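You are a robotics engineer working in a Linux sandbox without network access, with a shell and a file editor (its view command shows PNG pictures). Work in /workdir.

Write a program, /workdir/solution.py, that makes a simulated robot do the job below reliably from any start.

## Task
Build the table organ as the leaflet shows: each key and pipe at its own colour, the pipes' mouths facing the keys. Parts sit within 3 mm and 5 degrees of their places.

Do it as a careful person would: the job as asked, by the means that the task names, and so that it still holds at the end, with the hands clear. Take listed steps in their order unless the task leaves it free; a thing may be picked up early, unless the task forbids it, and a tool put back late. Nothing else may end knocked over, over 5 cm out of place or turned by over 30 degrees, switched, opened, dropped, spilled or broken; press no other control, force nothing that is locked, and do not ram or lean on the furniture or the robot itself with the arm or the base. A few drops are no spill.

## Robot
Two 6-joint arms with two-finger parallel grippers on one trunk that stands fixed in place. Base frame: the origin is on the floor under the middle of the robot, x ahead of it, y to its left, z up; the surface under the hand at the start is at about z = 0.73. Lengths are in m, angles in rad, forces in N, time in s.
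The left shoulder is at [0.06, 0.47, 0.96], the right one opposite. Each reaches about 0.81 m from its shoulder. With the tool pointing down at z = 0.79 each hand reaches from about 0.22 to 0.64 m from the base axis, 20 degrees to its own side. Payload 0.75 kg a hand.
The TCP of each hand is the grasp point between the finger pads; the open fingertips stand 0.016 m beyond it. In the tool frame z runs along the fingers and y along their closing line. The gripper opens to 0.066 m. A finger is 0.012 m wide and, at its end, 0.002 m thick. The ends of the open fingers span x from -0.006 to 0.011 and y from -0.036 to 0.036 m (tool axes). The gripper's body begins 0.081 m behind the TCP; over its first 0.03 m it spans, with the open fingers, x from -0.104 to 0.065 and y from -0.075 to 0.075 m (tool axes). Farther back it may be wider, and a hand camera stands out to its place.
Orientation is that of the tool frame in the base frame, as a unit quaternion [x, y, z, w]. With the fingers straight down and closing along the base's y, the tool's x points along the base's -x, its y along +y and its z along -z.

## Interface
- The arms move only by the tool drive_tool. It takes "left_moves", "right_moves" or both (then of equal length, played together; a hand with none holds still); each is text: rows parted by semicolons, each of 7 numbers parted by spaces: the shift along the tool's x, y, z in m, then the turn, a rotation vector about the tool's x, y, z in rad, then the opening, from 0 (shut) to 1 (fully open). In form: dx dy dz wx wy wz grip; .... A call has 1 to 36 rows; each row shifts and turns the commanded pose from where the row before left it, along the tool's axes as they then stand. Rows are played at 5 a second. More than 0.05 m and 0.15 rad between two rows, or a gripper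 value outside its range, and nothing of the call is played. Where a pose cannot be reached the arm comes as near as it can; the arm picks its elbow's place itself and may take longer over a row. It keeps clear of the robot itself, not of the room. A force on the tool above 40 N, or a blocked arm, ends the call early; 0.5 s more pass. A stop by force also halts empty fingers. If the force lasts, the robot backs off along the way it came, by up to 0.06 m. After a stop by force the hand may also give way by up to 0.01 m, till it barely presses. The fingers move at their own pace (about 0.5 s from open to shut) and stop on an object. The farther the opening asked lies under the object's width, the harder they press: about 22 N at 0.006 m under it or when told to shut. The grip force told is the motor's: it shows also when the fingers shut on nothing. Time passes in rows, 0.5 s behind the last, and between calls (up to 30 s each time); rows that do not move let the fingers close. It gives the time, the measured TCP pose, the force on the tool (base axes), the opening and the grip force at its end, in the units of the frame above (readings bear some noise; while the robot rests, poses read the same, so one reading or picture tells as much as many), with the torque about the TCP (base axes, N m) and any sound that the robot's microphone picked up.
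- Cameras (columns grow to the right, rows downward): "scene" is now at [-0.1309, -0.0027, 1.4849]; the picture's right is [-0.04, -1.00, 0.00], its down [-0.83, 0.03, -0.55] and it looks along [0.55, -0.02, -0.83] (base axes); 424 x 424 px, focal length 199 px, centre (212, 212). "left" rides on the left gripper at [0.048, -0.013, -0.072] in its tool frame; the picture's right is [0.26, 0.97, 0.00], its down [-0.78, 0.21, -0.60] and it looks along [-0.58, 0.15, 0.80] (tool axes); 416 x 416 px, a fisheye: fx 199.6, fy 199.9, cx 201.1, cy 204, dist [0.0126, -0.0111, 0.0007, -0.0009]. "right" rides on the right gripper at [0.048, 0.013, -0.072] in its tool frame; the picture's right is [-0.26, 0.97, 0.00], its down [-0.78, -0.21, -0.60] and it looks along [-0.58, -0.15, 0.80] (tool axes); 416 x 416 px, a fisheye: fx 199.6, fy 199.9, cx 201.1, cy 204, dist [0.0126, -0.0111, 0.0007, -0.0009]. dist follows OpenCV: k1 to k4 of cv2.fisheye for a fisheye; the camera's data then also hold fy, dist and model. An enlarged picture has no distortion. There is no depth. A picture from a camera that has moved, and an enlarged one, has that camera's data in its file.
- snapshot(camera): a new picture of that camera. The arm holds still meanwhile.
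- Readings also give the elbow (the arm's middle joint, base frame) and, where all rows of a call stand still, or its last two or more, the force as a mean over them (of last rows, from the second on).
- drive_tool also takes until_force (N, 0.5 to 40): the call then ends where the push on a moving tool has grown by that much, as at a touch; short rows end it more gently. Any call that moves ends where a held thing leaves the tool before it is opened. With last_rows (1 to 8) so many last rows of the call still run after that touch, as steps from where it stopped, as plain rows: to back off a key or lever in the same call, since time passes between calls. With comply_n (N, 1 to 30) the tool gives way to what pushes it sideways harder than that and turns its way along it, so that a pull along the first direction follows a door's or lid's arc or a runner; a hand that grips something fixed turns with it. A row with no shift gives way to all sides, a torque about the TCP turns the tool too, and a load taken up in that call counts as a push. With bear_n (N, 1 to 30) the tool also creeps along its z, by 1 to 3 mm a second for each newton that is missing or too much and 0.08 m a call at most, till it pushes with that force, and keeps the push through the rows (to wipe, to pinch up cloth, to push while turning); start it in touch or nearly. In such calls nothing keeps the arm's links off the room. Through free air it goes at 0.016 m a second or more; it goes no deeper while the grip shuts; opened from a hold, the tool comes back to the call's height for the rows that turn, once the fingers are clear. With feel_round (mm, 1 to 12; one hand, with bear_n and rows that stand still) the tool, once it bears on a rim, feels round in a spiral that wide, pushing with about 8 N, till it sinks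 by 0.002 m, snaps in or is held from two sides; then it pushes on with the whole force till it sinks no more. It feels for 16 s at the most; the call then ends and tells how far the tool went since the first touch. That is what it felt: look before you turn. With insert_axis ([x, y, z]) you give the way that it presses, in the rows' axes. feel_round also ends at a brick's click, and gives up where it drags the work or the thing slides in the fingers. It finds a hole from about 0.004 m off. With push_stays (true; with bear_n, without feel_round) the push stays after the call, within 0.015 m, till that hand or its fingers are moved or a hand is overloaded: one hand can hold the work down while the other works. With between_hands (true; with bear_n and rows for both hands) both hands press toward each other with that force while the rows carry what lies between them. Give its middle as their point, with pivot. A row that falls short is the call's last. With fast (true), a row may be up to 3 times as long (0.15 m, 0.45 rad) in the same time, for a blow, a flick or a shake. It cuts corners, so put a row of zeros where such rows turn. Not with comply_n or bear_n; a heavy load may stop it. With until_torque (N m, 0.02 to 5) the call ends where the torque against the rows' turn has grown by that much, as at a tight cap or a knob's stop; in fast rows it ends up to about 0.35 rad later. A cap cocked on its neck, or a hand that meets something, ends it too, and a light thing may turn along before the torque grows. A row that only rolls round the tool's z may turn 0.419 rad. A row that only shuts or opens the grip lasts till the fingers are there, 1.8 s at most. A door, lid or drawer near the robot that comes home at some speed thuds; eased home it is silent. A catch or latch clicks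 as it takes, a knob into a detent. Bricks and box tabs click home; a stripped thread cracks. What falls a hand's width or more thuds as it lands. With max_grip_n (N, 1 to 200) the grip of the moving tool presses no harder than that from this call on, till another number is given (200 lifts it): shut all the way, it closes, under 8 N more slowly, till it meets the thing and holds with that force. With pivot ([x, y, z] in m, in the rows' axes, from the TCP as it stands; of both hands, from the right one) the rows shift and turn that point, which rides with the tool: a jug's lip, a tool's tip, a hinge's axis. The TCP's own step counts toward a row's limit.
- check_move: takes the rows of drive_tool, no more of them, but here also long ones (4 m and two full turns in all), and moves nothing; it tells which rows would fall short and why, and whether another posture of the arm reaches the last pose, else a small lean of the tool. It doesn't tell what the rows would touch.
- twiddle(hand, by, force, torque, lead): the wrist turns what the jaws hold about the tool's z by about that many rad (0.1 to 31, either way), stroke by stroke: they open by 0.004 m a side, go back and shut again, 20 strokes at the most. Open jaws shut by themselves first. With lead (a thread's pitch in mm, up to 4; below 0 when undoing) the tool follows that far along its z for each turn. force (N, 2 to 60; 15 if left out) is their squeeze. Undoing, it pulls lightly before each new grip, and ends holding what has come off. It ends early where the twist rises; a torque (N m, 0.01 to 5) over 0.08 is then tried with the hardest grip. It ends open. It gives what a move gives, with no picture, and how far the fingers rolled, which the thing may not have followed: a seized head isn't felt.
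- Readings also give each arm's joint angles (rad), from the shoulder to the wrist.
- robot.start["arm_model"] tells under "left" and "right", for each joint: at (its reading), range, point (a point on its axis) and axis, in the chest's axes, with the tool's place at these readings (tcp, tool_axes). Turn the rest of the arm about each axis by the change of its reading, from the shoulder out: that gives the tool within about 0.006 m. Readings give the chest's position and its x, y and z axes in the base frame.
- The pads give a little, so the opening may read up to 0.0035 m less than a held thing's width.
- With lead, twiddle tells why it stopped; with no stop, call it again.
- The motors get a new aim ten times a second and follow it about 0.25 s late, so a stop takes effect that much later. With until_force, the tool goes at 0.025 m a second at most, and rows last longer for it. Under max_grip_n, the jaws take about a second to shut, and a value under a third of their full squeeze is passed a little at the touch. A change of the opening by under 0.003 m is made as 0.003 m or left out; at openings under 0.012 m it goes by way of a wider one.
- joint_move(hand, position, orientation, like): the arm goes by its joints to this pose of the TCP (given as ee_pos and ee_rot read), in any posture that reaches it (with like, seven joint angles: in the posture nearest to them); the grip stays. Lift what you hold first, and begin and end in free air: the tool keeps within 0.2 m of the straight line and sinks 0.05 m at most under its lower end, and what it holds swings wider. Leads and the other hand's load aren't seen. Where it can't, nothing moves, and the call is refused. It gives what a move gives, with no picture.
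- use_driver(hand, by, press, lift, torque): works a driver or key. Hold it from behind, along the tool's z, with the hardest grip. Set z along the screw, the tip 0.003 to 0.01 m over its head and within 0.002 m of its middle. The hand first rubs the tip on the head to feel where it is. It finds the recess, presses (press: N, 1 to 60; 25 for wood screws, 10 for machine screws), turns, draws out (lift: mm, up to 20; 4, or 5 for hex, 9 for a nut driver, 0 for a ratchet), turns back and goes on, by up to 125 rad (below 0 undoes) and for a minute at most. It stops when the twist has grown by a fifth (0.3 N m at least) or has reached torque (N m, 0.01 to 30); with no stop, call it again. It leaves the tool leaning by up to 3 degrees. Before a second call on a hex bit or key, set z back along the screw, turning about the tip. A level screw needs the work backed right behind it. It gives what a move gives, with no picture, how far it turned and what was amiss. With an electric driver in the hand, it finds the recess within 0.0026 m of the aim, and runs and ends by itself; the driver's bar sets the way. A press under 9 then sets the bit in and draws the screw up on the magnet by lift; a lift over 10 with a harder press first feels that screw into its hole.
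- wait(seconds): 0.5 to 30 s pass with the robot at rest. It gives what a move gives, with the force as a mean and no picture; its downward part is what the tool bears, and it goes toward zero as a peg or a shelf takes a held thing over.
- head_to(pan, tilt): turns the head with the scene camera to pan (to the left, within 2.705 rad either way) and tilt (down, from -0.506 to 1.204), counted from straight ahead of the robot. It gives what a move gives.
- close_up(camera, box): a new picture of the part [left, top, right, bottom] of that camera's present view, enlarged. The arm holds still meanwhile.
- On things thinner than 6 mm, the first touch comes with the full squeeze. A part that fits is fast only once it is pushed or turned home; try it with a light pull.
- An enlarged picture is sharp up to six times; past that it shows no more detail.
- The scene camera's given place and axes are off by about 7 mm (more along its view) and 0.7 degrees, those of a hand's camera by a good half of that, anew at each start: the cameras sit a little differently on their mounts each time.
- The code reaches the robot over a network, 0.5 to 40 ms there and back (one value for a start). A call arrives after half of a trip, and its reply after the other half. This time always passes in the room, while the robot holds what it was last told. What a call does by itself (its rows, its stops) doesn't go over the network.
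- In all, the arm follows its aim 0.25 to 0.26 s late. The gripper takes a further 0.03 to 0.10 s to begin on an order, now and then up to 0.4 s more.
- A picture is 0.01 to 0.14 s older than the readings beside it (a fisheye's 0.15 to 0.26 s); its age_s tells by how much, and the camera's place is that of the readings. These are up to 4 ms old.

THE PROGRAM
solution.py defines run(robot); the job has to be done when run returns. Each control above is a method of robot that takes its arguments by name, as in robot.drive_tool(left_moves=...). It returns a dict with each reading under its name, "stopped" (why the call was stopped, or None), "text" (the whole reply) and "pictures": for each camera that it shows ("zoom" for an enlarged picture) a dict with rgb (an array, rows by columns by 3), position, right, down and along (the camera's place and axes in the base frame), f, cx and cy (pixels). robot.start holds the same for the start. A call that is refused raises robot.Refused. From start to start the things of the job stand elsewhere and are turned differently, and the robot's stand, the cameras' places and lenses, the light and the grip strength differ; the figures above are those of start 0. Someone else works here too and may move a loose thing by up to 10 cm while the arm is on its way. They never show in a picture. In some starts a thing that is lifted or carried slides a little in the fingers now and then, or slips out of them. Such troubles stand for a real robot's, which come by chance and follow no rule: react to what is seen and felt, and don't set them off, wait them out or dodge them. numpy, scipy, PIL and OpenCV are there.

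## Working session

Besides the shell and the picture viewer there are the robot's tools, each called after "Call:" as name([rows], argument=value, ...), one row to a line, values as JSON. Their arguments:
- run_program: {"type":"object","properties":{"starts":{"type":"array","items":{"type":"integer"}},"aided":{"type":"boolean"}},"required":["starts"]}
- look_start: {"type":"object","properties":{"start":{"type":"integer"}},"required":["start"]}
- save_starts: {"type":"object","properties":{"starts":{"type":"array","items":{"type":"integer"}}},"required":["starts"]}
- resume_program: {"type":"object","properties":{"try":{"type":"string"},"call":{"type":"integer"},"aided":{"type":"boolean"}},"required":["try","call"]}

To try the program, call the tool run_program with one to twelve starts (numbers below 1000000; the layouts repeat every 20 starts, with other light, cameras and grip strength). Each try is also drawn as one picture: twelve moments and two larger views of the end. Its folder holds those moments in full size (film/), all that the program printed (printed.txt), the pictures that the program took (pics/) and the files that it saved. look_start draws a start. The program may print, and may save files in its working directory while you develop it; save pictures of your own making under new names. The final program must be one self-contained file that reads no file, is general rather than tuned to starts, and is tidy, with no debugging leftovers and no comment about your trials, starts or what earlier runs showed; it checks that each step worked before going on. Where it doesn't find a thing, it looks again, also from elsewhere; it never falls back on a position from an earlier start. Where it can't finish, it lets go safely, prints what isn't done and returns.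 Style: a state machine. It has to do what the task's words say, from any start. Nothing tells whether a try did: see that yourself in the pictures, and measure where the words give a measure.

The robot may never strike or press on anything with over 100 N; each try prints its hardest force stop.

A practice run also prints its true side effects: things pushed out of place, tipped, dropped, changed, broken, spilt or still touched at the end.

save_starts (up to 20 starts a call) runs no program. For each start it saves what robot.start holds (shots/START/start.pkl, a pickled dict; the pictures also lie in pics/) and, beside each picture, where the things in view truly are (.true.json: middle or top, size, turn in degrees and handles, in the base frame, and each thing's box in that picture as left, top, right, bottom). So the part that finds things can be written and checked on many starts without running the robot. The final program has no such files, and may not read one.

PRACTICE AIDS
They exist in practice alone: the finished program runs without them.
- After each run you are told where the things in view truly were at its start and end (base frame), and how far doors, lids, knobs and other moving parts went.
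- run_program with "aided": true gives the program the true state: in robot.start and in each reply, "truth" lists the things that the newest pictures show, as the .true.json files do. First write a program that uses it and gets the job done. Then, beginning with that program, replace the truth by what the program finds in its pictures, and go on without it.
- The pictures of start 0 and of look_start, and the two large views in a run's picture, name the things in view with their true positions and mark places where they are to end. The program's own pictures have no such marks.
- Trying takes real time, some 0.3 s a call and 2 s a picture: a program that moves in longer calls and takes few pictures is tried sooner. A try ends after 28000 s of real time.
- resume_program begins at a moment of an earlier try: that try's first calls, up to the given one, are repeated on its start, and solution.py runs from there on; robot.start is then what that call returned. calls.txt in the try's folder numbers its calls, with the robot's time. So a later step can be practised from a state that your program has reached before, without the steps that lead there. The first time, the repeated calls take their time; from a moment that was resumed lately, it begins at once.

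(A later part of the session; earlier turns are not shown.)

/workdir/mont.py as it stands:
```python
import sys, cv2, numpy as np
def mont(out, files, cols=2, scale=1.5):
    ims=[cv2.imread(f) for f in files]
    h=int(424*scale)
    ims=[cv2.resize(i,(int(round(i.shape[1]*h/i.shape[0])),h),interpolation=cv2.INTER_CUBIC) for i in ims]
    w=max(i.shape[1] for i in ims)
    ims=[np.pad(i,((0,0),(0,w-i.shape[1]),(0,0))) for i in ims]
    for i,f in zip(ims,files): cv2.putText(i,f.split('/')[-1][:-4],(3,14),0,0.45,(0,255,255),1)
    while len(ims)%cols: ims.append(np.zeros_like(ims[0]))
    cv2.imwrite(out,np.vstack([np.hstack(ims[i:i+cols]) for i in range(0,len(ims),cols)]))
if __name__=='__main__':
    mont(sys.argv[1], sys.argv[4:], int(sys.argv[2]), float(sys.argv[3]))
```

View /workdir/tmp/a.png

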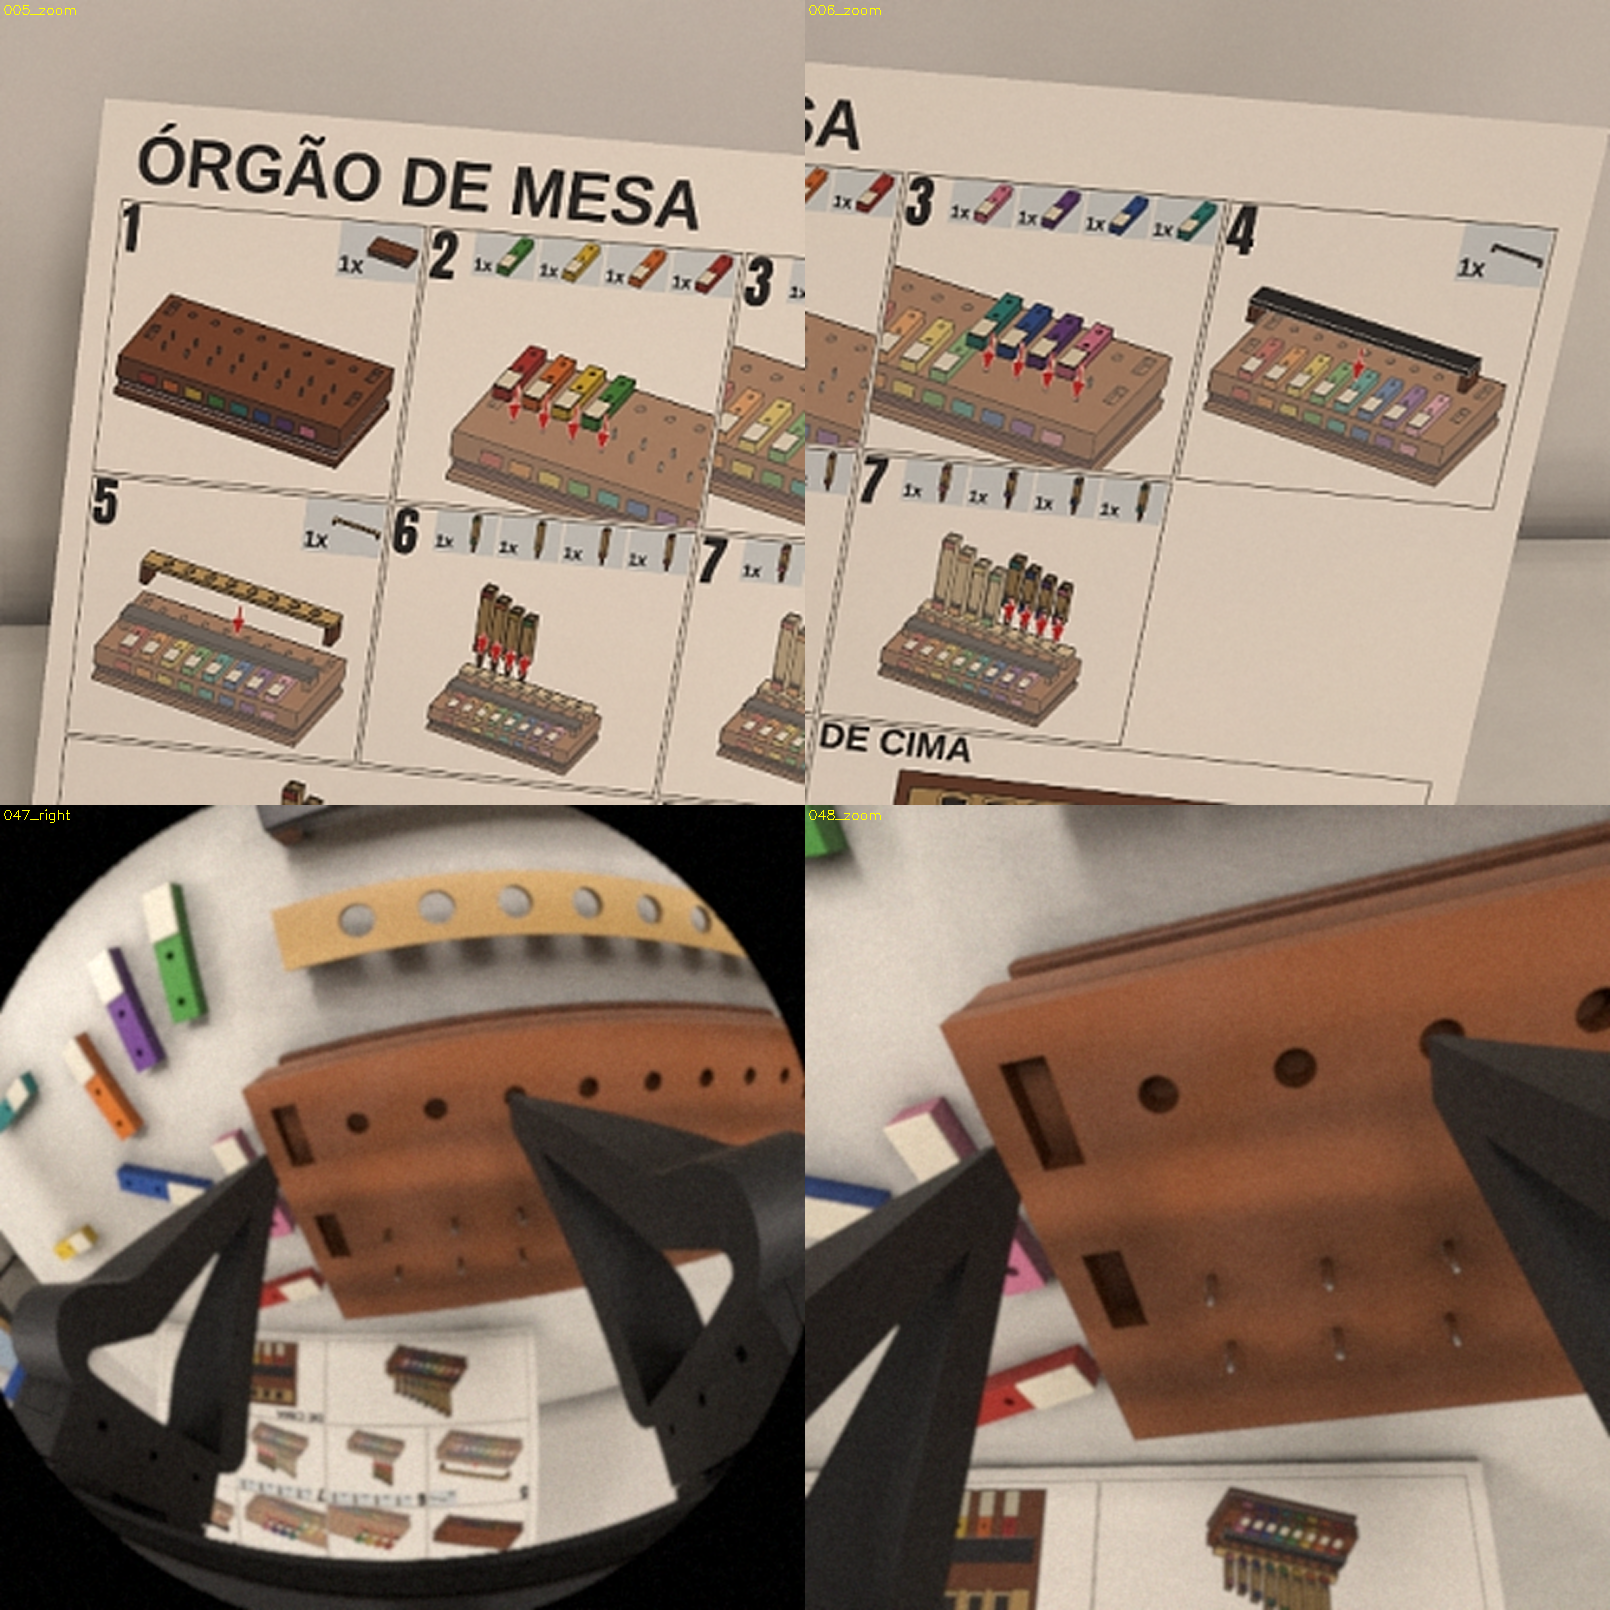

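```bash
cd /workdir; mkdir -p src; cat > src/k0.py <<'EOF'
import numpy as np, pickle, time
from scipy.spatial.transform import Rotation as Rot
def pose(R, p):
    T=np.eye(4); T[:3,:3]=R; T[:3,3]=p; return T
def inv(T):
    return pose(T[:3,:3].T, -T[:3,:3].T@T[:3,3])
def rotv(v): return Rot.from_rotvec(v).as_matrix()
def logr(R): return Rot.from_matrix(R).as_rotvec()
def Rx(a): c,s=np.cos(a),np.sin(a); return np.array([[1,0,0],[0,c,-s],[0,s,c]])
def Ry(a): c,s=np.cos(a),np.sin(a); return np.array([[c,0,s],[0,1,0],[-s,0,c]])
def Rz(a): c,s=np.cos(a),np.sin(a); return np.array([[c,-s,0],[s,c,0],[0,0,1]])
J=[0,1,3,4,5,6]
class Kin:
    def __init__(s,m):
        s.at=np.array(m['at'])[J]; s.pt=np.array(m['point'])[J]+[0,0,0.96]; s.ax=np.array(m['axis'])[J]
        s.ax/=np.linalg.norm(s.ax,axis=1)[:,None]
        s.T0=pose(Rot.from_matrix(np.array(m['tool_axes']).T).as_matrix(), np.array(m['tcp'])+[0,0,0.96])
    def fk(s,q,jac=False):
        T=np.eye(4); A=[];P=[]
        for i in range(6):
            A.append(T[:3,:3]@s.ax[i]); P.append(T[:3,:3]@s.pt[i]+T[:3,3])
            R=rotv(s.ax[i]*(q[i]-s.at[i])); T=T@pose(R,s.pt[i]-R@s.pt[i])
        T=T@s.T0
        if jac:
            A=np.array(A);P=np.array(P)
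            return T,np.vstack([np.cross(A,T[:3,3]-P).T,A.T]),A,P
        return T
    def ik(s,T,q):
        q=np.array(q,float)
        for i in range(60):
            F,Jm,_,_=s.fk(q,True)
            e=np.r_[T[:3,3]-F[:3,3],logr(T[:3,:3]@F[:3,:3].T)]
            if np.abs(e).max()<1e-7: break
            d=np.linalg.solve(Jm.T@Jm+1e-7*np.eye(6),Jm.T@e); q+=d*min(1,0.3/np.abs(d).max())
        return q
def fmt(L): return '; '.join(' '.join('%.6f'%v for v in r) for r in L)
class Arm:
    def __init__(s,robot,h):
        s.robot=robot; s.h=h; s.k=Kin(robot.start['arm_model'][h]); s.r=robot.start; s.g=1.0; s.cmd=None
    @property
    def q(s): return np.array(s.r[s.h+'_joint angles'])[J]
    @property
    def T(s): return pose(Rot.from_quat(s.r[s.h+'_ee_rot']).as_matrix(),s.r[s.h+'_ee_pos'])
    def jump(s,T,like=None):
        kw={} if like is None else dict(like=[float(v) for v in np.insert(like,2,0)])
        s.r=s.robot.joint_move(hand=s.h,position=T[:3,3].tolist(),orientation=Rot.from_matrix(T[:3,:3]).as_quat().tolist(),**kw); s.cmd=T.copy()
    def play(s,Ts,**kw):
        L=[]
        for T in Ts:
            D=inv(s.cmd)@T; n=int(max(1,np.ceil(np.linalg.norm(D[:3,3])/0.04),np.ceil(np.linalg.norm(logr(D[:3,:3]))/0.13)))
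            A=s.cmd.copy()
            for i in range(1,n+1):
                N=A@pose(rotv(logr(D[:3,:3])*i/n),D[:3,3]*i/n); d=inv(s.cmd)@N
                L.append([*d[:3,3],*logr(d[:3,:3]),s.g]); s.cmd=N
        for i in range(0,len(L),36):
            s.r=s.robot.drive_tool(**{s.h+'_moves':fmt(L[i:i+36])},**kw)
            if s.r['stopped']: print('STOP',s.r['stopped'])
        return s.r
DOWN=np.diag([-1.,1,-1])
EOF
cat src/k0.py - > solution.py <<'EOF'
def run(robot):
    log=[]
    L=Arm(robot,'left'); R=Arm(robot,'right')
    for a,sg in ((L,1),(R,-1)):
        a.jump(pose(DOWN,[0.25,0.62*sg,1.15]))
    for a,sg in ((R,-1),(L,1)):
      for T in (pose(DOWN,[0.36,0.45*sg,1.04]), pose(Ry(-0.6)@DOWN,[0.48,0.03*sg,1.02])):
        a.jump(T); q0=a.k.ik(T,a.q)
        print(a.h,'cmd',q0.round(3),'is',a.q,'fkerr',((a.k.fk(a.q)[:3,3]-a.T[:3,3])*1e3).round(1))
        # all joints together, slow triangle
        for d in [0,0.02,0.04,0.06,0.05,0.04,0.03,0.02,0.01,0,-0.02,-0.04,-0.06,-0.05,-0.04,-0.03,-0.02,-0.01,0,0.02]:
            qc=q0+d*np.array([1,-1,1,1,1,1]); F=a.k.fk(qc); a.play([F,F])
            print('%+.2f'%d, ((a.q-q0)*1e3).round(0), ((a.q-qc)*1e3).round(0), a.r[a.h+'_mean force'] if a.h+'_mean force' in a.r else '')
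            log.append((a.h,qc,a.r))
      a.jump(pose(DOWN,[0.25,0.62*sg,1.15]))
    pickle.dump(log,open('log.pkl','wb'))
    c=[t for t in robot.start['truth'] if 'chest' in t['name']][0]['centre']
    R.g=0
    T=pose(Rz(np.pi/2)@DOWN,[c[0]-0.085-0.03,c[1]-0.10,0.9]); R.jump(T); T=T.copy(); T[2,3]=0.80; R.play([T,T,T])
    for i in range(12):
        T=T.copy(); T[0,3]+=0.012; R.play([T,T]); print(R.r['right_ee_pos'],T[:3,3].round(3),R.r['right_contact_force'])
    T=T.copy(); T[0,3]-=0.03; R.play([T]); T=T.copy(); T[2,3]+=0.1; R.play([T])
EOF
```

```text
(no output)
```

Call:
run_program(starts=[1], aided=true)

```text
start 1: the program ran to its end; ended at 107 s after 104 calls; force stops 0; side effects: none; picture: runs/005_start1/film.png
truly, at the start (base frame, m): organ wind chest middle [0.45, -0.051, 0.769], turned -89.0 degrees; black key rail middle [0.225, 0.056, 0.748], turned -91.0 degrees; pipe rack board middle [0.282, 0.026, 0.75], turned -92.0 degrees; red organ key middle [0.457, -0.342, 0.738], turned -75.0 degrees; orange organ key middle [0.286, -0.421, 0.738], turned -82.0 degrees; yellow organ key middle [0.483, -0.553, 0.738], turned 108.0 degrees; green organ key middle [0.249, -0.194, 0.738], turned -91.0 degrees; teal organ key middle [0.303, -0.5, 0.738], turned 90.0 degrees; blue organ key middle [0.435, -0.399, 0.738], turned -101.0 degrees; purple organ key middle [0.33, -0.268, 0.738], turned -84.0 degrees; pink organ key middle [0.451, -0.284, 0.738], turned -105.0 degrees; red lipped organ pipe middle [0.517, 0.313, 0.841], turned -54.0 degrees; orange lipped organ pipe middle [0.463, 0.415, 0.833], turned -76.0 degrees; yellow lipped organ pipe middle [0.545, 0.262, 0.825], turned -57.0 degrees; green lipped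 organ pipe middle [0.49, 0.364, 0.821], turned -42.0 degrees; teal lipped organ pipe middle [0.426, 0.33, 0.815], turned -68.0 degrees
truly, at the end (base frame, m): organ wind chest middle [0.531, -0.019, 0.769], turned -77.0 degrees; black key rail middle [0.225, 0.056, 0.748], turned -91.0 degrees; pipe rack board middle [0.293, 0.116, 0.75], turned -93.0 degrees; red organ key middle [0.457, -0.342, 0.738], turned -75.0 degrees; orange organ key middle [0.286, -0.421, 0.738], turned -82.0 degrees; yellow organ key middle [0.483, -0.553, 0.738], turned 108.0 degrees; green organ key middle [0.249, -0.194, 0.738], turned -91.0 degrees; teal organ key middle [0.303, -0.5, 0.738], turned 90.0 degrees; blue organ key middle [0.435, -0.399, 0.738], turned -101.0 degrees; purple organ key middle [0.33, -0.268, 0.738], turned -84.0 degrees; pink organ key middle [0.451, -0.284, 0.738], turned -105.0 degrees; red lipped organ pipe middle [0.517, 0.313, 0.841], turned -54.0 degrees; orange lipped organ pipe middle [0.463, 0.415, 0.833], turned -76.0 degrees; yellow lipped organ pipe middle [0.545, 0.262, 0.825], turned -57.0 degrees; green lipped organ pipe middle [0.49, 0.364, 0.821], turned -42.0 degrees; teal lipped organ pipe middle [0.426, 0.33, 0.815], turned -68.0 degrees
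. 22. -1. -3. -1. -5.] 
-0.02 [-22.  40. -19. -24. -22. -26.] [-2. 20.  1. -4. -2. -6.] 
-0.01 [-16.  33. -14.  -9. -12. -12.] [-6. 23. -4.  1. -2. -2.] 
+0.00 [-4. 22. -1. -3. -5. -1.] [-4. 22. -1. -3. -5. -1.] 
+0.02 [19. -2. 21. 16. 16. 20.] [-1. 18.  1. -4. -4.  0.] 
left cmd [ 0.961  0.699  0.76  -0.495  1.34   0.991] is [ 0.965  0.702  0.785 -0.49   1.342  0.991] fkerr [-0.  -0.1 -0.2]
+0.00 [ 4.  6. 18.  5.  2.  0.] [ 4.  6. 18.  5.  2.  0.] [-7.92, 10.88, -3.14]
+0.02 [20.  6. 22. 20. 16. 20.] [-0. 26.  2. -0. -4.  0.] 
+0.04 [43. -4. 46. 39. 34. 40.] [ 3. 36.  6. -1. -6.  0.] 
+0.06 [ 62. -25.  69.  57.  55.  58.] [ 2. 35.  9. -3. -5. -2.] 
+0.05 [ 51. -25.  69.  55.  46.  51.] [ 1. 25. 19.  5. -4.  1.] 
+0.04 [ 43. -27.  52.  46.  46.  40.] [ 3. 13. 12.  6.  6.  0.] 
+0.03 [ 34. -24.  48.  34.  35.  37.] [ 4.  6. 18.  4.  5.  7.] 
+0.02 [ 22. -15.  38.  27.  18.  20.] [ 2.  5. 18.  7. -2.  0.] 
+0.01 [11. -1. 20. 17. 14.  9.] [ 1.  9. 10.  7.  4. -1.] 
+0.00 [ 2. 10. 11.  8.  2. -1.] [ 2. 10. 11.  8.  2. -1.] 
-0.02 [-20.  31. -11. -15. -14. -21.] [-0. 11.  9.  5.  6. -1.] 
-0.04 [-41.  46. -23. -27. -36. -42.] [-1.  6. 17. 13.  4. -2.] 
-0.06 [-60.  65. -41. -53. -59. -61.] [-0.  5. 19.  7.  1. -1.] 
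-0.05 [-52.  65. -43. -51. -52. -57.] [-2. 15.  7. -1. -2. -7.] 
-0.04 [-41.  67. -44. -41. -34. -45.] [-1. 27. -4. -1.  6. -5.] 
-0.03 [-29.  69. -22. -32. -33. -28.] [ 1. 39.  8. -2. -3.  2.] 
-0.02 [-24.  55.  -8. -20. -26. -19.] [-4. 35. 12. -0. -6.  1.] 
-0.01 [-10.  51.  -8.  -8. -14. -12.] [-0. 41.  2.  2. -4. -2.] 
+0.00 [ -1.  36.  11.  -2. -12.  -3.] [ -1.  36.  11.  -2. -12.  -3.] 
+0.02 [20. 15. 29. 17. 14. 21.] [-0. 35.  9. -3. -6.  1.] 
[0.3431, -0.1552, 0.7947] [ 0.347 -0.151  0.8  ] [-4.5, -4.8, 1.0]
[0.3546, -0.1547, 0.7951] [ 0.359 -0.151  0.8  ] [-5.1, -4.8, 0.2]
[0.3596, -0.1526, 0.7952] [ 0.371 -0.151  0.8  ] [-11.8, -8.5, 6.4]
[0.369, -0.1489, 0.7961] [ 0.383 -0.151  0.8  ] [-10.7, -5.9, 7.9]
[0.3802, -0.1464, 0.7969] [ 0.395 -0.151  0.8  ] [-11.8, -7.1, 11.1]
[0.3922, -0.145, 0.7977] [ 0.407 -0.151  0.8  ] [-11.4, -4.5, 8.2]
[0.4044, -0.1441, 0.798] [ 0.419 -0.151  0.8  ] [-10.2, -4.1, 9.2]
[0.4157, -0.1429, 0.7983] [ 0.431 -0.151  0.8  ] [-14.6, -6.0, 16.2]
[0.4267, -0.1417, 0.7988] [ 0.443 -0.151  0.8  ] [-14.1, -5.6, 13.4]
[0.439, -0.1408, 0.7993] [ 0.455 -0.151  0.8  ] [-11.7, -5.1, 12.6]
[0.451, -0.1402, 0.8001] [ 0.467 -0.151  0.8  ] [-11.0, -4.5, 11.1]
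[0.4632, -0.1391, 0.8006] [ 0.479 -0.151  0.8  ] [-11.6, -4.2, 9.2]
```

```bash
cd /workdir; head -64 runs/005_start1/printed.txt | cut -c1-150; python3 mont.py tmp/a.png 4 1.0 runs/005_start1/film/*.png
```

```text
right cmd [ 0.067 -0.19   1.848  0.     1.484  0.066] is [ 0.065 -0.19   1.852  0.     1.485  0.059] fkerr [-0.2  0.1 -0.5]
+0.00 [-2. -0.  4. -0.  1. -5.] [-2. -0.  4. -0.  1. -5.] [-0.24, -0.27, 2.5]
+0.02 [19. -0. 20. 17. 19. 14.] [-1. 20.  0. -3. -1. -6.] 
+0.04 [ 39. -23.  40.  37.  36.  39.] [-1. 17.  0. -3. -4. -1.] 
+0.06 [ 59. -39.  56.  54.  59.  56.] [-1. 21. -4. -6. -1. -4.] 
+0.05 [ 53. -39.  56.  52.  55.  51.] [ 3. 11.  6.  2.  5.  1.] 
+0.04 [ 43. -37.  54.  42.  43.  42.] [ 3.  3. 14.  2.  3.  2.] 
+0.03 [ 32. -30.  46.  30.  33.  30.] [ 2. -0. 16. -0.  3.  0.] 
+0.02 [ 24. -16.  33.  21.  26.  23.] [ 4.  4. 13.  1.  6.  3.] 
+0.01 [12. -9. 26. 10. 12. 11.] [ 2.  1. 16. -0.  2.  1.] 
+0.00 [-1.  3. 13.  2.  1.  0.] [-1.  3. 13.  2.  1.  0.] 
-0.02 [-20.  24.  -8. -16. -11. -17.] [ 0.  4. 12.  4.  9.  3.] 
-0.04 [-39.  42. -26. -38. -35. -42.] [ 1.  2. 14.  2.  5. -2.] 
-0.06 [-58.  63. -45. -61. -55. -56.] [ 2.  3. 15. -1.  5.  4.] 
-0.05 [-53.  63. -47. -56. -51. -52.] [-3. 13.  3. -6. -1. -2.] 
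-0.04 [-44.  57. -36. -40. -44. -45.] [-4. 17.  4. -0. -4. -5.] 
-0.03 [-34.  50. -29. -35. -32. -35.] [-4. 20.  1. -5. -2. -5.] 
-0.02 [-25.  40. -21. -19. -21. -31.] [ -5.  20.  -1.   1.  -1. -11.] 
-0.01 [-13.  29. -10. -12.  -9. -10.] [-3. 19.  0. -2.  1.  0.] 
+0.00 [-1. 19.  0. -3. -0. -1.] [-1. 19.  0. -3. -0. -1.] 
+0.02 [19. -4. 23. 16. 19. 20.] [-1. 16.  3. -4. -1.  0.] 
right cmd [ 0.961  0.699  0.76  -0.495  1.34   0.991] is [ 0.965  0.71   0.766 -0.487  1.349  0.983] fkerr [0.  0.2 0.5]
+0.00 [ 2. 11. 13.  8. -1.  0.] [ 2. 11. 13.  8. -1.  0.] [2.63, 4.18, 2.7]
+0.02 [20. 11. 17. 19. 25. 16.] [-0. 31. -3. -1.  5. -4.] 
+0.04 [41. -4. 46. 39. 35. 35.] [ 1. 36.  6. -1. -5. -5.] 
+0.06 [ 60. -22.  60.  57.  56.  60.] [-0. 38. -0. -3. -4.  0.] 
+0.05 [ 50. -22.  60.  57.  53.  51.] [-0. 28. 10.  7.  3.  1.] 
+0.04 [ 43. -24.  52.  45.  41.  40.] [ 3. 16. 12.  5.  1.  0.] 
+0.03 [ 32. -22.  41.  32.  32.  34.] [ 2.  8. 11.  2.  2.  4.] 
+0.02 [20. -8. 25. 27. 21. 21.] [-0. 12.  5.  7.  1.  1.] 
+0.01 [11. -1. 22. 19. 16. 13.] [ 1.  9. 12.  9.  6.  3.] 
+0.00 [ 2.  4. 18.  6.  4.  0.] [ 2.  4. 18.  6.  4.  0.] 
-0.02 [-22.  24.   1. -11. -21. -17.] [-2.  4. 21.  9. -1.  3.] 
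-0.04 [-41.  48. -29. -30. -29. -43.] [-1.  8. 11. 10. 11. -3.] 
-0.06 [-60.  64. -37. -53. -57. -61.] [-0.  4. 23.  7.  3. -1.] 
-0.05 [-52.  64. -39. -48. -55. -50.] [-2. 14. 11.  2. -5.  0.] 
-0.04 [-41.  64. -39. -39. -38. -47.] [-1. 24.  1.  1.  2. -7.] 
-0.03 [-31.  64. -32. -30. -24. -31.] [-1. 34. -2. -0.  6. -1.] 
-0.02 [-22.  62. -22. -18. -21. -24.] [-2. 42. -2.  2. -1. -4.] 
-0.01 [-12.  50.  -8.  -8. -10. -17.] [-2. 40.  2.  2. -0. -7.] 
+0.00 [-1. 38. 10. -4. -8.  6.] [-1. 38. 10. -4. -8.  6.] 
+0.02 [20. 13. 34. 20.  7. 18.] [ -0.  33.  14.  -0. -13.  -2.] 
left cmd [ 0.067 -0.19   1.848 -0.     1.485  0.066] is [ 0.063 -0.19   1.847  0.     1.489  0.063] fkerr [-0.4  0.   0.1]
+0.00 [-4.  2.  2.  0.  2. -1.] [-4.  2.  2.  0.  2. -1.] [1.23, 0.13, 3.71]
+0.02 [19. -0. 20. 16. 16. 20.] [-1. 20.  0. -4. -4.  0.] 
+0.04 [ 39. -18.  37.  37.  37.  39.] [-1. 22. -3. -3. -3. -1.] 
+0.06 [ 57. -42.  60.  56.  53.  58.] [-3. 18.  0. -4. -7. -2.] 
+0.05 [ 50. -42.  60.  56.  53.  51.] [ 0.  8. 10.  6.  3.  1.] 
+0.04 [ 41. -40.  58.  44.  40.  42.] [ 1. -0. 18.  4.  0.  2.] 
+0.03 [ 32. -25.  44.  33.  33.  32.] [ 2.  5. 14.  3.  3.  2.] 
+0.02 [ 24. -19.  37.  23.  19.  25.] [ 4.  1. 17.  3. -1.  5.] 
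+0.01 [12. -5. 25. 14. 14. 13.] [ 2.  5. 15.  4.  4.  3.] 
+0.00 [-1.  3. 16.  5.  2.  0.] [-1.  3. 16.  5.  2.  0.] 
-0.02 [-20.  24.  -7. -16. -19. -24.] [ 0.  4. 13.  4.  1. -4.] 
-0.04 [-37.  42. -21. -37. -38. -38.] [ 3.  2. 19.  3.  2.  2.] 
-0.06 [-57.  63. -45. -58. -56. -57.] [ 3.  3. 15.  2.  4.  3.] 
-0.05 [-53.  63. -47. -54. -56. -54.] [-3. 13.  3. -4. -6. -4.] 
-0.04 [-43.  61. -40. -44. -43. -45.] [-3. 21.  0. -4. -3. -5.] 
-0.03 [-32.  52. -31. -33. -31. -35.] [-2. 22. -1. -3. -1. -5.] 
-0.02 [-22.  40. -19. -24. -22. -26.] [-2. 20.  1. -4. -2. -6.] 
-0.01 [-16.  33. -14.  -9. -12. -12.] [-6. 23. -4.  1. -2. -2.] 
+0.00 [-4. 22. -1. -3. -5. -1.] [-4. 22. -1. -3. -5. -1.] 
+0.02 [19. -2. 21. 16. 16. 20.] [-1. 18.  1. -4. -4.  0.] 
left cmd [ 0.961  0.699  0.76  -0.495  1.34   0.991] is [ 0.965  0.702  0.785 -0.49   1.342  0.991] fkerr [-0.  -0.1 -0.2]
```

View /workdir/tmp/a.png

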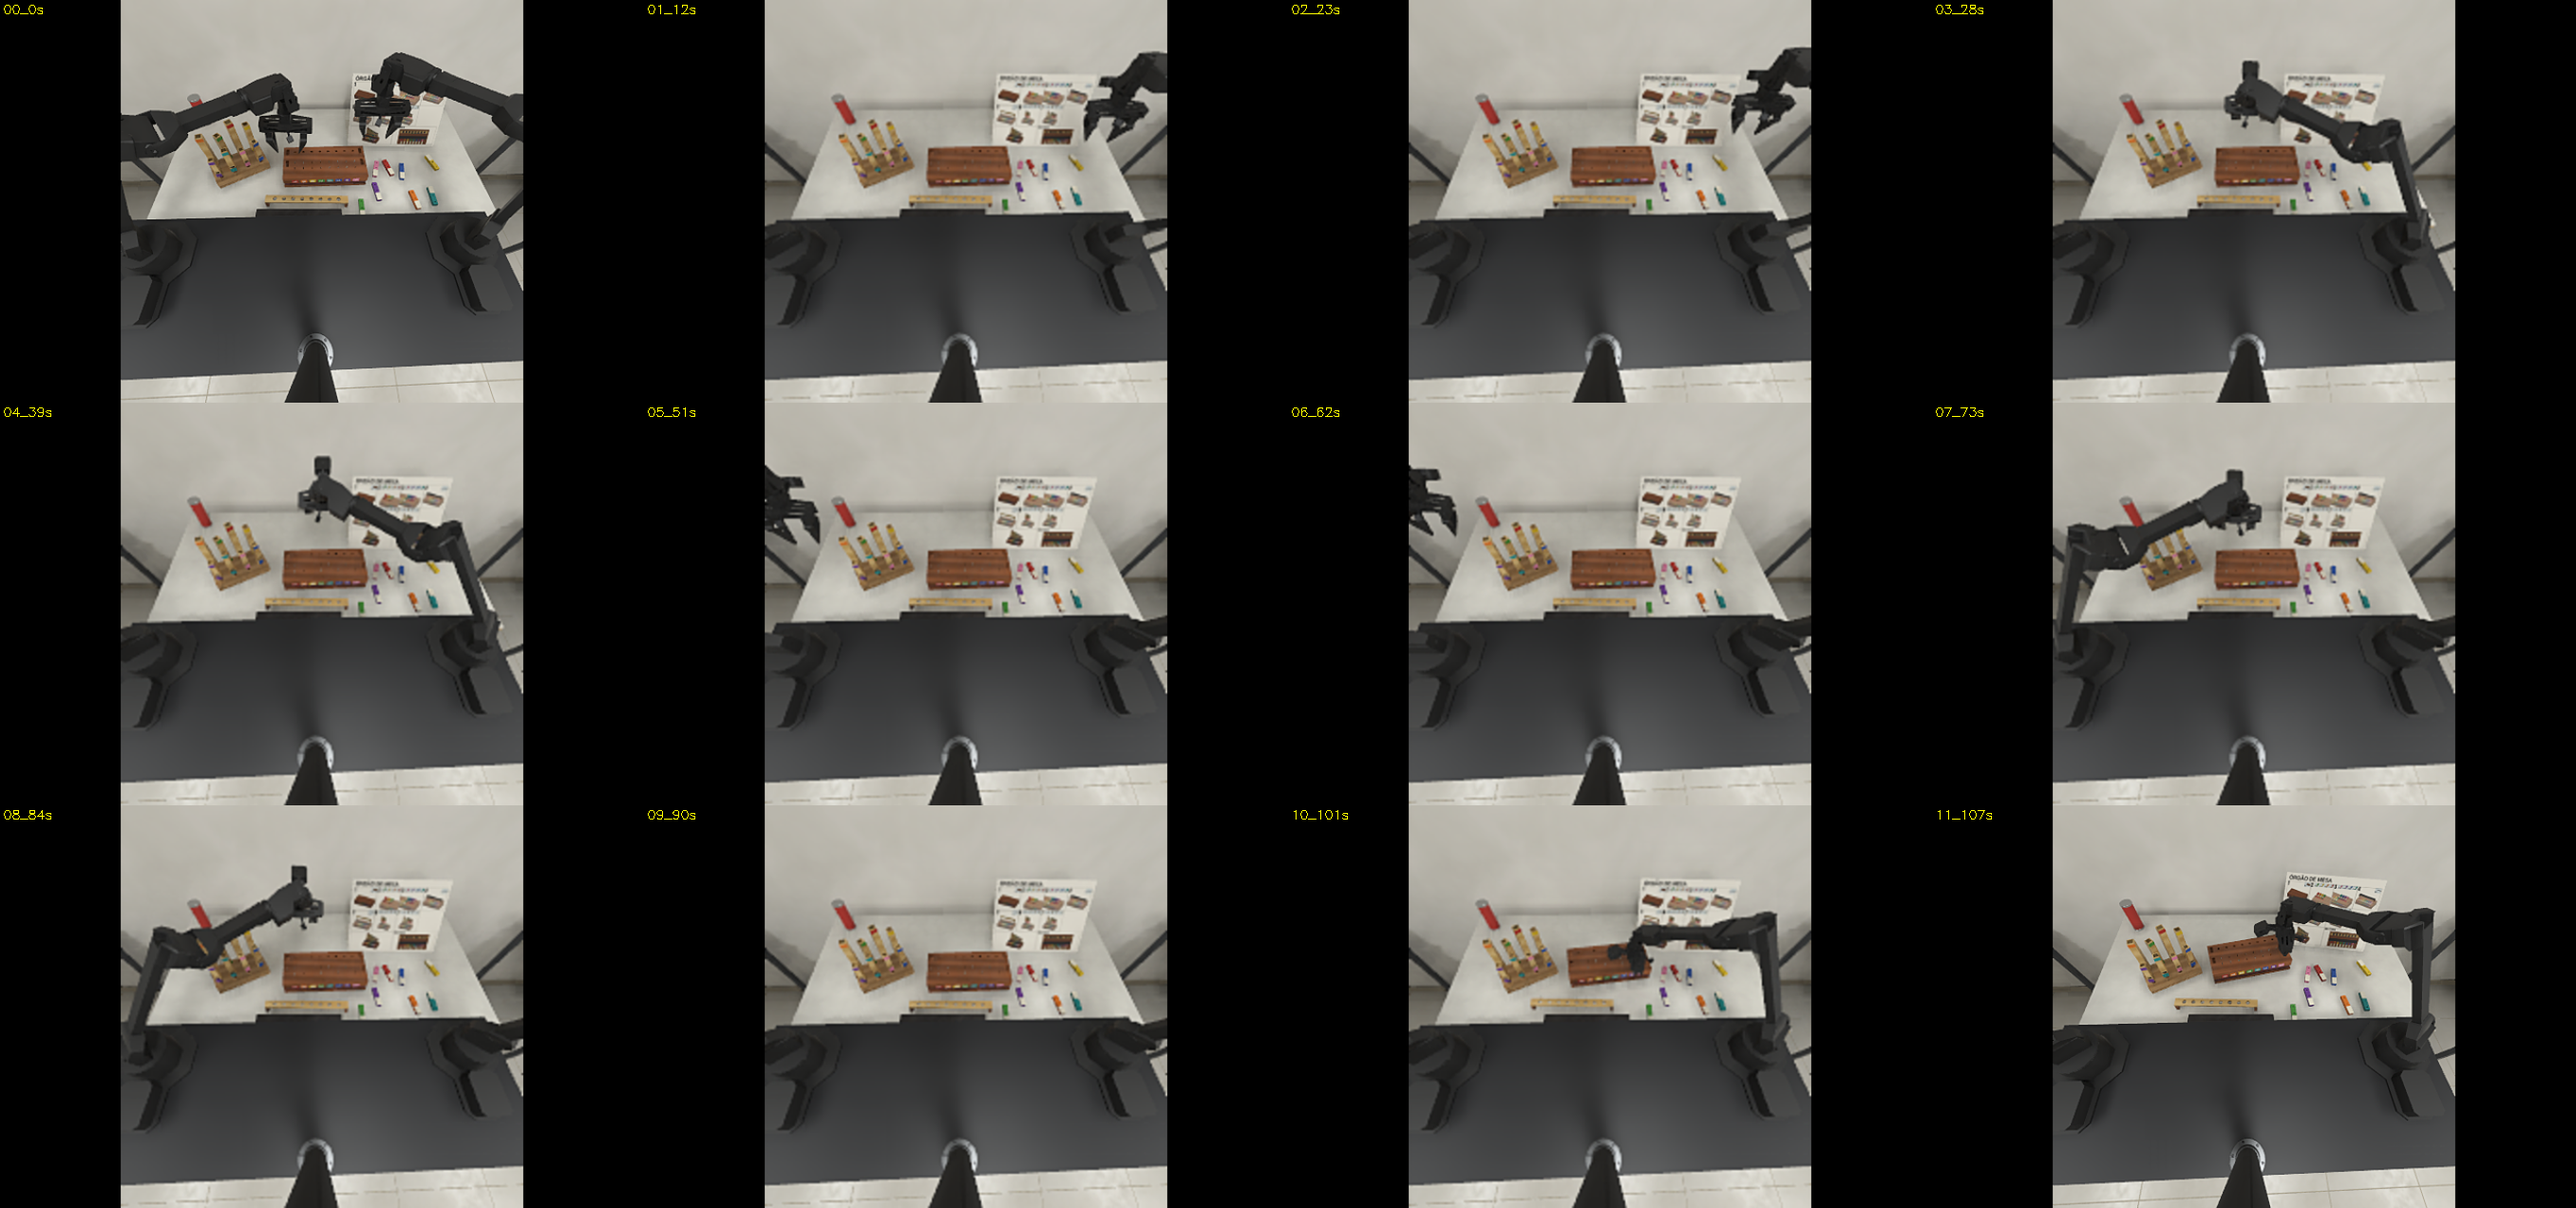

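```bash
cd /workdir; cat src/k0.py - > solution.py <<'EOF'
def run(robot):
    R=Arm(robot,'right'); a=R
    T=pose(Ry(-0.5)@DOWN,[0.46,-0.08,0.90])
    a.jump(T); q0=a.k.ik(T,a.q)
    def sh(d):
        N=T.copy(); N[:3,3]+=np.array(d)*1e-3; return N
    def show(tag):
        qc=a.k.ik(a.cmd,a.q)
        print('%-8s'%tag,'%.1f'%a.r['t'],((a.T[:3,3]-a.cmd[:3,3])*1e3).round(1),((a.q-qc)*1e3).round(0),np.round(a.r.get('right_mean force',a.r['right_contact_force']),0))
    show('jump')
    for e in (0.002,0.02,0.2,1.0):
        for i in range(5):
            a.play([sh([0,0,e*(i%2==0)])]); show('tiny%g'%e)
    for nz in (0,4):
        for i in range(5):
            a.play([sh([0,0,30]),sh([0,0,30]),sh([0,0,15]),sh([0,0,0])]+[T]*nz); show('app nz%d'%nz)
    for i in range(5):
        a.play([sh([0,0,30]),sh([0,0,30])]+[sh([0,0,z]) for z in np.linspace(28,0,15)]); show('slow')
    for i in range(5):
        a.play([sh([0,0,30]),sh([0,0,30])]); a.play([T],until_force=30); show('until')
    for i in range(5):
        a.jump(sh([0,0,30])); a.jump(T); show('jump')
    a.jump(sh([0,0,30]))
    for z in np.linspace(28,0,15):
        a.play([sh([0,0,z])]); show('step')
EOF
```

```text
(no output)
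```

Call:
run_program(starts=[2])

```text
start 2: the program ran to its end; ended at 86 s after 72 calls; force stops 0; side effects: none; picture: runs/006_start2/film.png
truly, at the start (base frame, m): organ wind chest middle [0.482, 0.022, 0.769], turned -92.0 degrees; black key rail middle [0.259, 0.022, 0.748], turned -91.0 degrees; pipe rack board middle [0.342, 0.027, 0.75], turned -85.0 degrees; red organ key middle [0.532, -0.27, 0.738], turned -80.0 degrees; orange organ key middle [0.461, -0.406, 0.738], turned -96.0 degrees; yellow organ key middle [0.514, -0.485, 0.738], turned -178.0 degrees; green organ key middle [0.362, -0.231, 0.738], turned -106.0 degrees; teal organ key middle [0.278, -0.462, 0.738], turned 36.0 degrees; blue organ key middle [0.505, -0.341, 0.738], turned -114.0 degrees; purple organ key middle [0.378, -0.33, 0.738], turned -81.0 degrees; pink organ key middle [0.477, -0.203, 0.738], turned -100.0 degrees; red lipped organ pipe middle [0.55, 0.339, 0.841], turned -65.0 degrees; orange lipped organ pipe middle [0.515, 0.451, 0.833], turned -87.0 degrees; yellow lipped organ pipe middle [0.567, 0.284, 0.825], turned -68.0 degrees; green lipped organ pipe middle [0.532, 0.394, 0.821], turned -53.0 degrees; teal lipped organ pipe middle [0.463, 0.374, 0.815], turned -79.0 degrees
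truly, at the end (base frame, m): organ wind chest middle [0.482, 0.022, 0.769], turned -92.0 degrees; black key rail middle [0.259, 0.022, 0.748], turned -91.0 degrees; pipe rack board middle [0.342, 0.027, 0.75], turned -85.0 degrees; red organ key middle [0.532, -0.27, 0.738], turned -80.0 degrees; orange organ key middle [0.461, -0.406, 0.738], turned -96.0 degrees; yellow organ key middle [0.514, -0.485, 0.738], turned -178.0 degrees; green organ key middle [0.362, -0.231, 0.738], turned -106.0 degrees; teal organ key middle [0.278, -0.462, 0.738], turned 36.0 degrees; blue organ key middle [0.505, -0.341, 0.738], turned -114.0 degrees; purple organ key middle [0.378, -0.33, 0.738], turned -81.0 degrees; pink organ key middle [0.477, -0.203, 0.738], turned -100.0 degrees; red lipped organ pipe middle [0.55, 0.339, 0.841], turned -65.0 degrees; orange lipped organ pipe middle [0.515, 0.451, 0.833], turned -87.0 degrees; yellow lipped organ pipe middle [0.567, 0.284, 0.825], turned -68.0 degrees; green lipped organ pipe middle [0.532, 0.394, 0.821], turned -53.0 degrees; teal lipped organ pipe middle [0.463, 0.374, 0.815], turned -79.0 degrees
p nz0  22.6 [-1.1  0.  -3.1] [ 1.  8. -7.  7. 10. -7.] [1. 1. 3.]
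app nz4  24.8 [-1.3 -0.5 -6.6] [ 1. 11.  2.  4.  1. -5.] [1. 1. 3.]
app nz4  26.9 [-1.5 -1.1 -5. ] [ 1. 10. -2.  4.  6. -2.] [1. 1. 3.]
app nz4  29.0 [-1.5 -1.  -6.9] [ 1. 11.  2.  4.  3. -0.] [1. 1. 3.]
app nz4  31.2 [-1.1 -0.5 -7. ] [ 1. 13. -2.  4.  3. -0.] [1. 1. 3.]
app nz4  33.3 [-1.3  0.  -5.1] [ 1. 11. -3.  6.  4. -7.] [1. 1. 3.]
slow     37.2 [-2.  -1.3 -6.4] [ 1. 10.  4.  4.  1. -0.] [1. 2. 3.]
slow     41.2 [-1.2  0.  -7. ] [ 1. 15. -3.  4.  3. -2.] [1. 2. 3.]
slow     45.1 [-1.7 -1.1 -7.7] [ 1. 11.  5.  2. -1.  3.] [1. 1. 3.]
slow     49.1 [-2.1 -1.1 -8.6] [ 1. 10.  9.  0. -6.  2.] [1. 2. 3.]
slow     53.0 [ -1.4  -0.7 -10.2] [ 1. 17.  4.  2. -4.  2.] [0. 0. 3.]
until    55.7 [ -1.7  -1.  -10.4] [ 1. 15.  7.  0. -8.  7.] [0. 2. 2.]
until    58.3 [-1.5 -0.4 -8.9] [ 1. 17. -0.  0. -1.  5.] [1. 1. 4.]
until    61.0 [-3.6 -0.8 -7.8] [ 5.  8. 12.  0. -4.  7.] [0. 2. 3.]
until    63.7 [-3.1 -1.3 -8.9] [  1.   8.  16.   0. -11.   3.] [1. 2. 2.]
until    66.3 [-3.  -1.9 -7.8] [ 1.  6. 14.  0. -6.  3.] [0. 1. 2.]
jump     68.0 [-1.7 -0.4 -4. ] [ 1.  8. -2.  6.  8. -5.] [-1.  0.  3.]
jump     69.6 [-1.6 -0.3 -3.8] [ 1.  8. -2.  6.  8. -4.] [-0.  1.  3.]
jump     71.2 [-1.8 -0.7 -3.7] [ 1.  8. -2.  6.  8. -5.] [1. 2. 3.]
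jump     72.8 [-1.9 -0.8 -4. ] [ 1.  6. -0.  6.  6. -4.] [0. 1. 3.]
jump     74.5 [-1.9 -0.7 -3.8] [ 1.  6. -0.  6.  6. -5.] [1. 2. 2.]
step     76.0 [ -3.6  -4.  -23.4] [ 1. 34. 12.  0.  2.  1.] [ 0.  0. -4.]
step     76.8 [ -3.   -3.3 -20.9] [ 1. 32.  9.  2.  4. -2.] [ 5.  7. -2.]
step     77.5 [ -2.8  -2.8 -18.7] [ 1. 30.  6.  3.  5. -3.] [ 4.  5. -2.]
step     78.2 [ -2.4  -2.  -16.3] [ 1. 28.  2.  5.  5. -3.] [ 2.  4. -0.]
step     79.0 [ -2.4  -1.7 -15.3] [ 1. 26.  4.  3.  3. -2.] [ 4.  6. -0.]
step     79.7 [ -2.2  -1.5 -13.2] [ 1. 24.  1.  4.  6. -5.] [1. 3. 0.]
step     80.4 [ -1.8  -1.2 -12. ] [ 1. 21.  1.  5.  6. -5.] [4. 5. 1.]
step     81.2 [-1.7 -1.1 -9.9] [ 1. 19. -3.  4.  8. -4.] [0. 2. 1.]
step     81.9 [-1.5 -0.3 -7.8] [ 1. 17. -6.  6.  8. -7.] [2. 2. 2.]
step     82.6 [-0.9  0.  -7.1] [ 1. 15. -3.  5.  4. -5.] [2. 2. 2.]
step     83.4 [-0.6  0.4 -5.5] [ 1. 12. -5.  4.  6. -5.] [1. 2. 3.]
step     84.1 [-0.7  0.8 -5.7] [ 1. 13. -8.  6.  4. -5.] [2. 2. 2.]
step     84.8 [-1.   0.4 -5.7] [ 1. 13. -5.  6.  4. -5.] [1. 1. 2.]
step     85.6 [-1.9 -1.2 -7.5] [ 1. 10.  5.  4.  2. -1.] [1. 2. 2.]
step     86.3 [-2.  -1.1 -6.2] [ 1.  8.  5.  4.  1. -2.] [0. 1. 3.]
```

```bash
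cd /workdir; cat runs/006*/printed.txt
```

```text
jump     1.3 [-4.9 -4.  -8.9] [ 1.  6. 16.  7.  8. -4.] [-6. -7.  1.]
tiny0.002 2.0 [-4.3 -3.7 -9.3] [ 1.  8. 12.  6.  6. -4.] [-5. -6.  1.]
tiny0.002 2.8 [-4.2 -3.6 -9.3] [ 1.  8. 12.  6.  6. -4.] [-4. -5.  1.]
tiny0.002 3.5 [-4.1 -3.5 -9.2] [ 1.  8. 12.  6.  4. -4.] [-4. -5.  1.]
tiny0.002 4.2 [-4.  -3.4 -9.2] [ 1. 10. 12.  6.  4. -4.] [-4. -5.  1.]
tiny0.002 5.0 [-4.  -3.3 -9.1] [ 1. 10. 12.  6.  4. -4.] [-4. -5.  1.]
tiny0.02 5.7 [-3.9 -3.3 -9.1] [ 1. 10. 11.  6.  4. -4.] [-4. -5.  1.]
tiny0.02 6.4 [-3.8 -3.2 -9.1] [ 1. 10. 11.  6.  4. -4.] [-3. -4.  1.]
tiny0.02 7.2 [-3.8 -3.  -9.2] [ 1. 10. 11.  6.  4. -4.] [-3. -4.  1.]
tiny0.02 7.9 [-3.8 -3.  -9.2] [ 1. 10. 11.  6.  4. -4.] [-3. -4.  1.]
tiny0.02 8.6 [-3.7 -2.9 -9.1] [ 1. 10. 11.  6.  4. -4.] [-3. -4.  1.]
tiny0.2  9.3 [-3.6 -2.9 -9.3] [ 1. 10. 11.  4.  4. -4.] [-1. -3.  1.]
tiny0.2  10.1 [-3.6 -2.8 -9.1] [ 1. 10.  9.  4.  4. -4.] [-3. -4.  1.]
tiny0.2  10.8 [-3.5 -2.8 -9.3] [ 1. 10.  9.  4.  4. -4.] [-3. -4.  1.]
tiny0.2  11.6 [-3.5 -2.7 -9.1] [ 1. 10.  9.  4.  4. -4.] [-3. -4.  1.]
tiny0.2  12.3 [-3.4 -2.7 -9.3] [ 1. 10.  9.  4.  4. -4.] [-3. -4.  0.]
tiny1    13.0 [ -3.3  -2.6 -10. ] [ 1. 12. 10.  3.  2. -3.] [-1. -4.  0.]
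tiny1    13.8 [-3.3 -2.6 -9.1] [ 1. 11.  9.  4.  4. -4.] [-1. -3.  1.]
tiny1    14.5 [ -3.3  -2.6 -10.1] [ 1. 12. 10.  3.  2. -3.] [-2. -2.  0.]
tiny1    15.2 [-3.2 -2.7 -9.1] [ 1. 11.  9.  4.  4. -4.] [-1. -3.  1.]
tiny1    15.9 [ -3.2  -2.6 -10.1] [ 1. 12. 10.  3.  2. -3.] [-0.  1.  2.]
app nz0  17.3 [-2.3 -1.5 -4.5] [ 1.  4.  5.  4.  4. -2.] [2. 1. 3.]
app nz0  18.6 [-1.3 -0.5 -4.2] [ 1. 10. -3.  6.  8. -4.] [0. 1. 2.]
app nz0  19.9 [-0.7  0.7 -3.5] [  1.  11. -10.   7.  10.  -9.] [-0.  2.  3.]
app nz0  21.3 [-1.2 -0.4 -3.4] [ 1.  8. -5.  6. 10. -5.] [1. 2. 3.]
app nz0  22.6 [-1.1  0.  -3.1] [ 1.  8. -7.  7. 10. -7.] [1. 1. 3.]
app nz4  24.8 [-1.3 -0.5 -6.6] [ 1. 11.  2.  4.  1. -5.] [1. 1. 3.]
app nz4  26.9 [-1.5 -1.1 -5. ] [ 1. 10. -2.  4.  6. -2.] [1. 1. 3.]
app nz4  29.0 [-1.5 -1.  -6.9] [ 1. 11.  2.  4.  3. -0.] [1. 1. 3.]
app nz4  31.2 [-1.1 -0.5 -7. ] [ 1. 13. -2.  4.  3. -0.] [1. 1. 3.]
app nz4  33.3 [-1.3  0.  -5.1] [ 1. 11. -3.  6.  4. -7.] [1. 1. 3.]
slow     37.2 [-2.  -1.3 -6.4] [ 1. 10.  4.  4.  1. -0.] [1. 2. 3.]
slow     41.2 [-1.2  0.  -7. ] [ 1. 15. -3.  4.  3. -2.] [1. 2. 3.]
slow     45.1 [-1.7 -1.1 -7.7] [ 1. 11.  5.  2. -1.  3.] [1. 1. 3.]
slow     49.1 [-2.1 -1.1 -8.6] [ 1. 10.  9.  0. -6.  2.] [1. 2. 3.]
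slow     53.0 [ -1.4  -0.7 -10.2] [ 1. 17.  4.  2. -4.  2.] [0. 0. 3.]
until    55.7 [ -1.7  -1.  -10.4] [ 1. 15.  7.  0. -8.  7.] [0. 2. 2.]
until    58.3 [-1.5 -0.4 -8.9] [ 1. 17. -0.  0. -1.  5.] [1. 1. 4.]
until    61.0 [-3.6 -0.8 -7.8] [ 5.  8. 12.  0. -4.  7.] [0. 2. 3.]
until    63.7 [-3.1 -1.3 -8.9] [  1.   8.  16.   0. -11.   3.] [1. 2. 2.]
until    66.3 [-3.  -1.9 -7.8] [ 1.  6. 14.  0. -6.  3.] [0. 1. 2.]
jump     68.0 [-1.7 -0.4 -4. ] [ 1.  8. -2.  6.  8. -5.] [-1.  0.  3.]
jump     69.6 [-1.6 -0.3 -3.8] [ 1.  8. -2.  6.  8. -4.] [-0.  1.  3.]
jump     71.2 [-1.8 -0.7 -3.7] [ 1.  8. -2.  6.  8. -5.] [1. 2. 3.]
jump     72.8 [-1.9 -0.8 -4. ] [ 1.  6. -0.  6.  6. -4.] [0. 1. 3.]
jump     74.5 [-1.9 -0.7 -3.8] [ 1.  6. -0.  6.  6. -5.] [1. 2. 2.]
step     76.0 [ -3.6  -4.  -23.4] [ 1. 34. 12.  0.  2.  1.] [ 0.  0. -4.]
step     76.8 [ -3.   -3.3 -20.9] [ 1. 32.  9.  2.  4. -2.] [ 5.  7. -2.]
step     77.5 [ -2.8  -2.8 -18.7] [ 1. 30.  6.  3.  5. -3.] [ 4.  5. -2.]
step     78.2 [ -2.4  -2.  -16.3] [ 1. 28.  2.  5.  5. -3.] [ 2.  4. -0.]
step     79.0 [ -2.4  -1.7 -15.3] [ 1. 26.  4.  3.  3. -2.] [ 4.  6. -0.]
step     79.7 [ -2.2  -1.5 -13.2] [ 1. 24.  1.  4.  6. -5.] [1. 3. 0.]
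step     80.4 [ -1.8  -1.2 -12. ] [ 1. 21.  1.  5.  6. -5.] [4. 5. 1.]
step     81.2 [-1.7 -1.1 -9.9] [ 1. 19. -3.  4.  8. -4.] [0. 2. 1.]
step     81.9 [-1.5 -0.3 -7.8] [ 1. 17. -6.  6.  8. -7.] [2. 2. 2.]
step     82.6 [-0.9  0.  -7.1] [ 1. 15. -3.  5.  4. -5.] [2. 2. 2.]
step     83.4 [-0.6  0.4 -5.5] [ 1. 12. -5.  4.  6. -5.] [1. 2. 3.]
step     84.1 [-0.7  0.8 -5.7] [ 1. 13. -8.  6.  4. -5.] [2. 2. 2.]
step     84.8 [-1.   0.4 -5.7] [ 1. 13. -5.  6.  4. -5.] [1. 1. 2.]
step     85.6 [-1.9 -1.2 -7.5] [ 1. 10.  5.  4.  2. -1.] [1. 2. 2.]
step     86.3 [-2.  -1.1 -6.2] [ 1.  8.  5.  4.  1. -2.] [0. 1. 3.]
```

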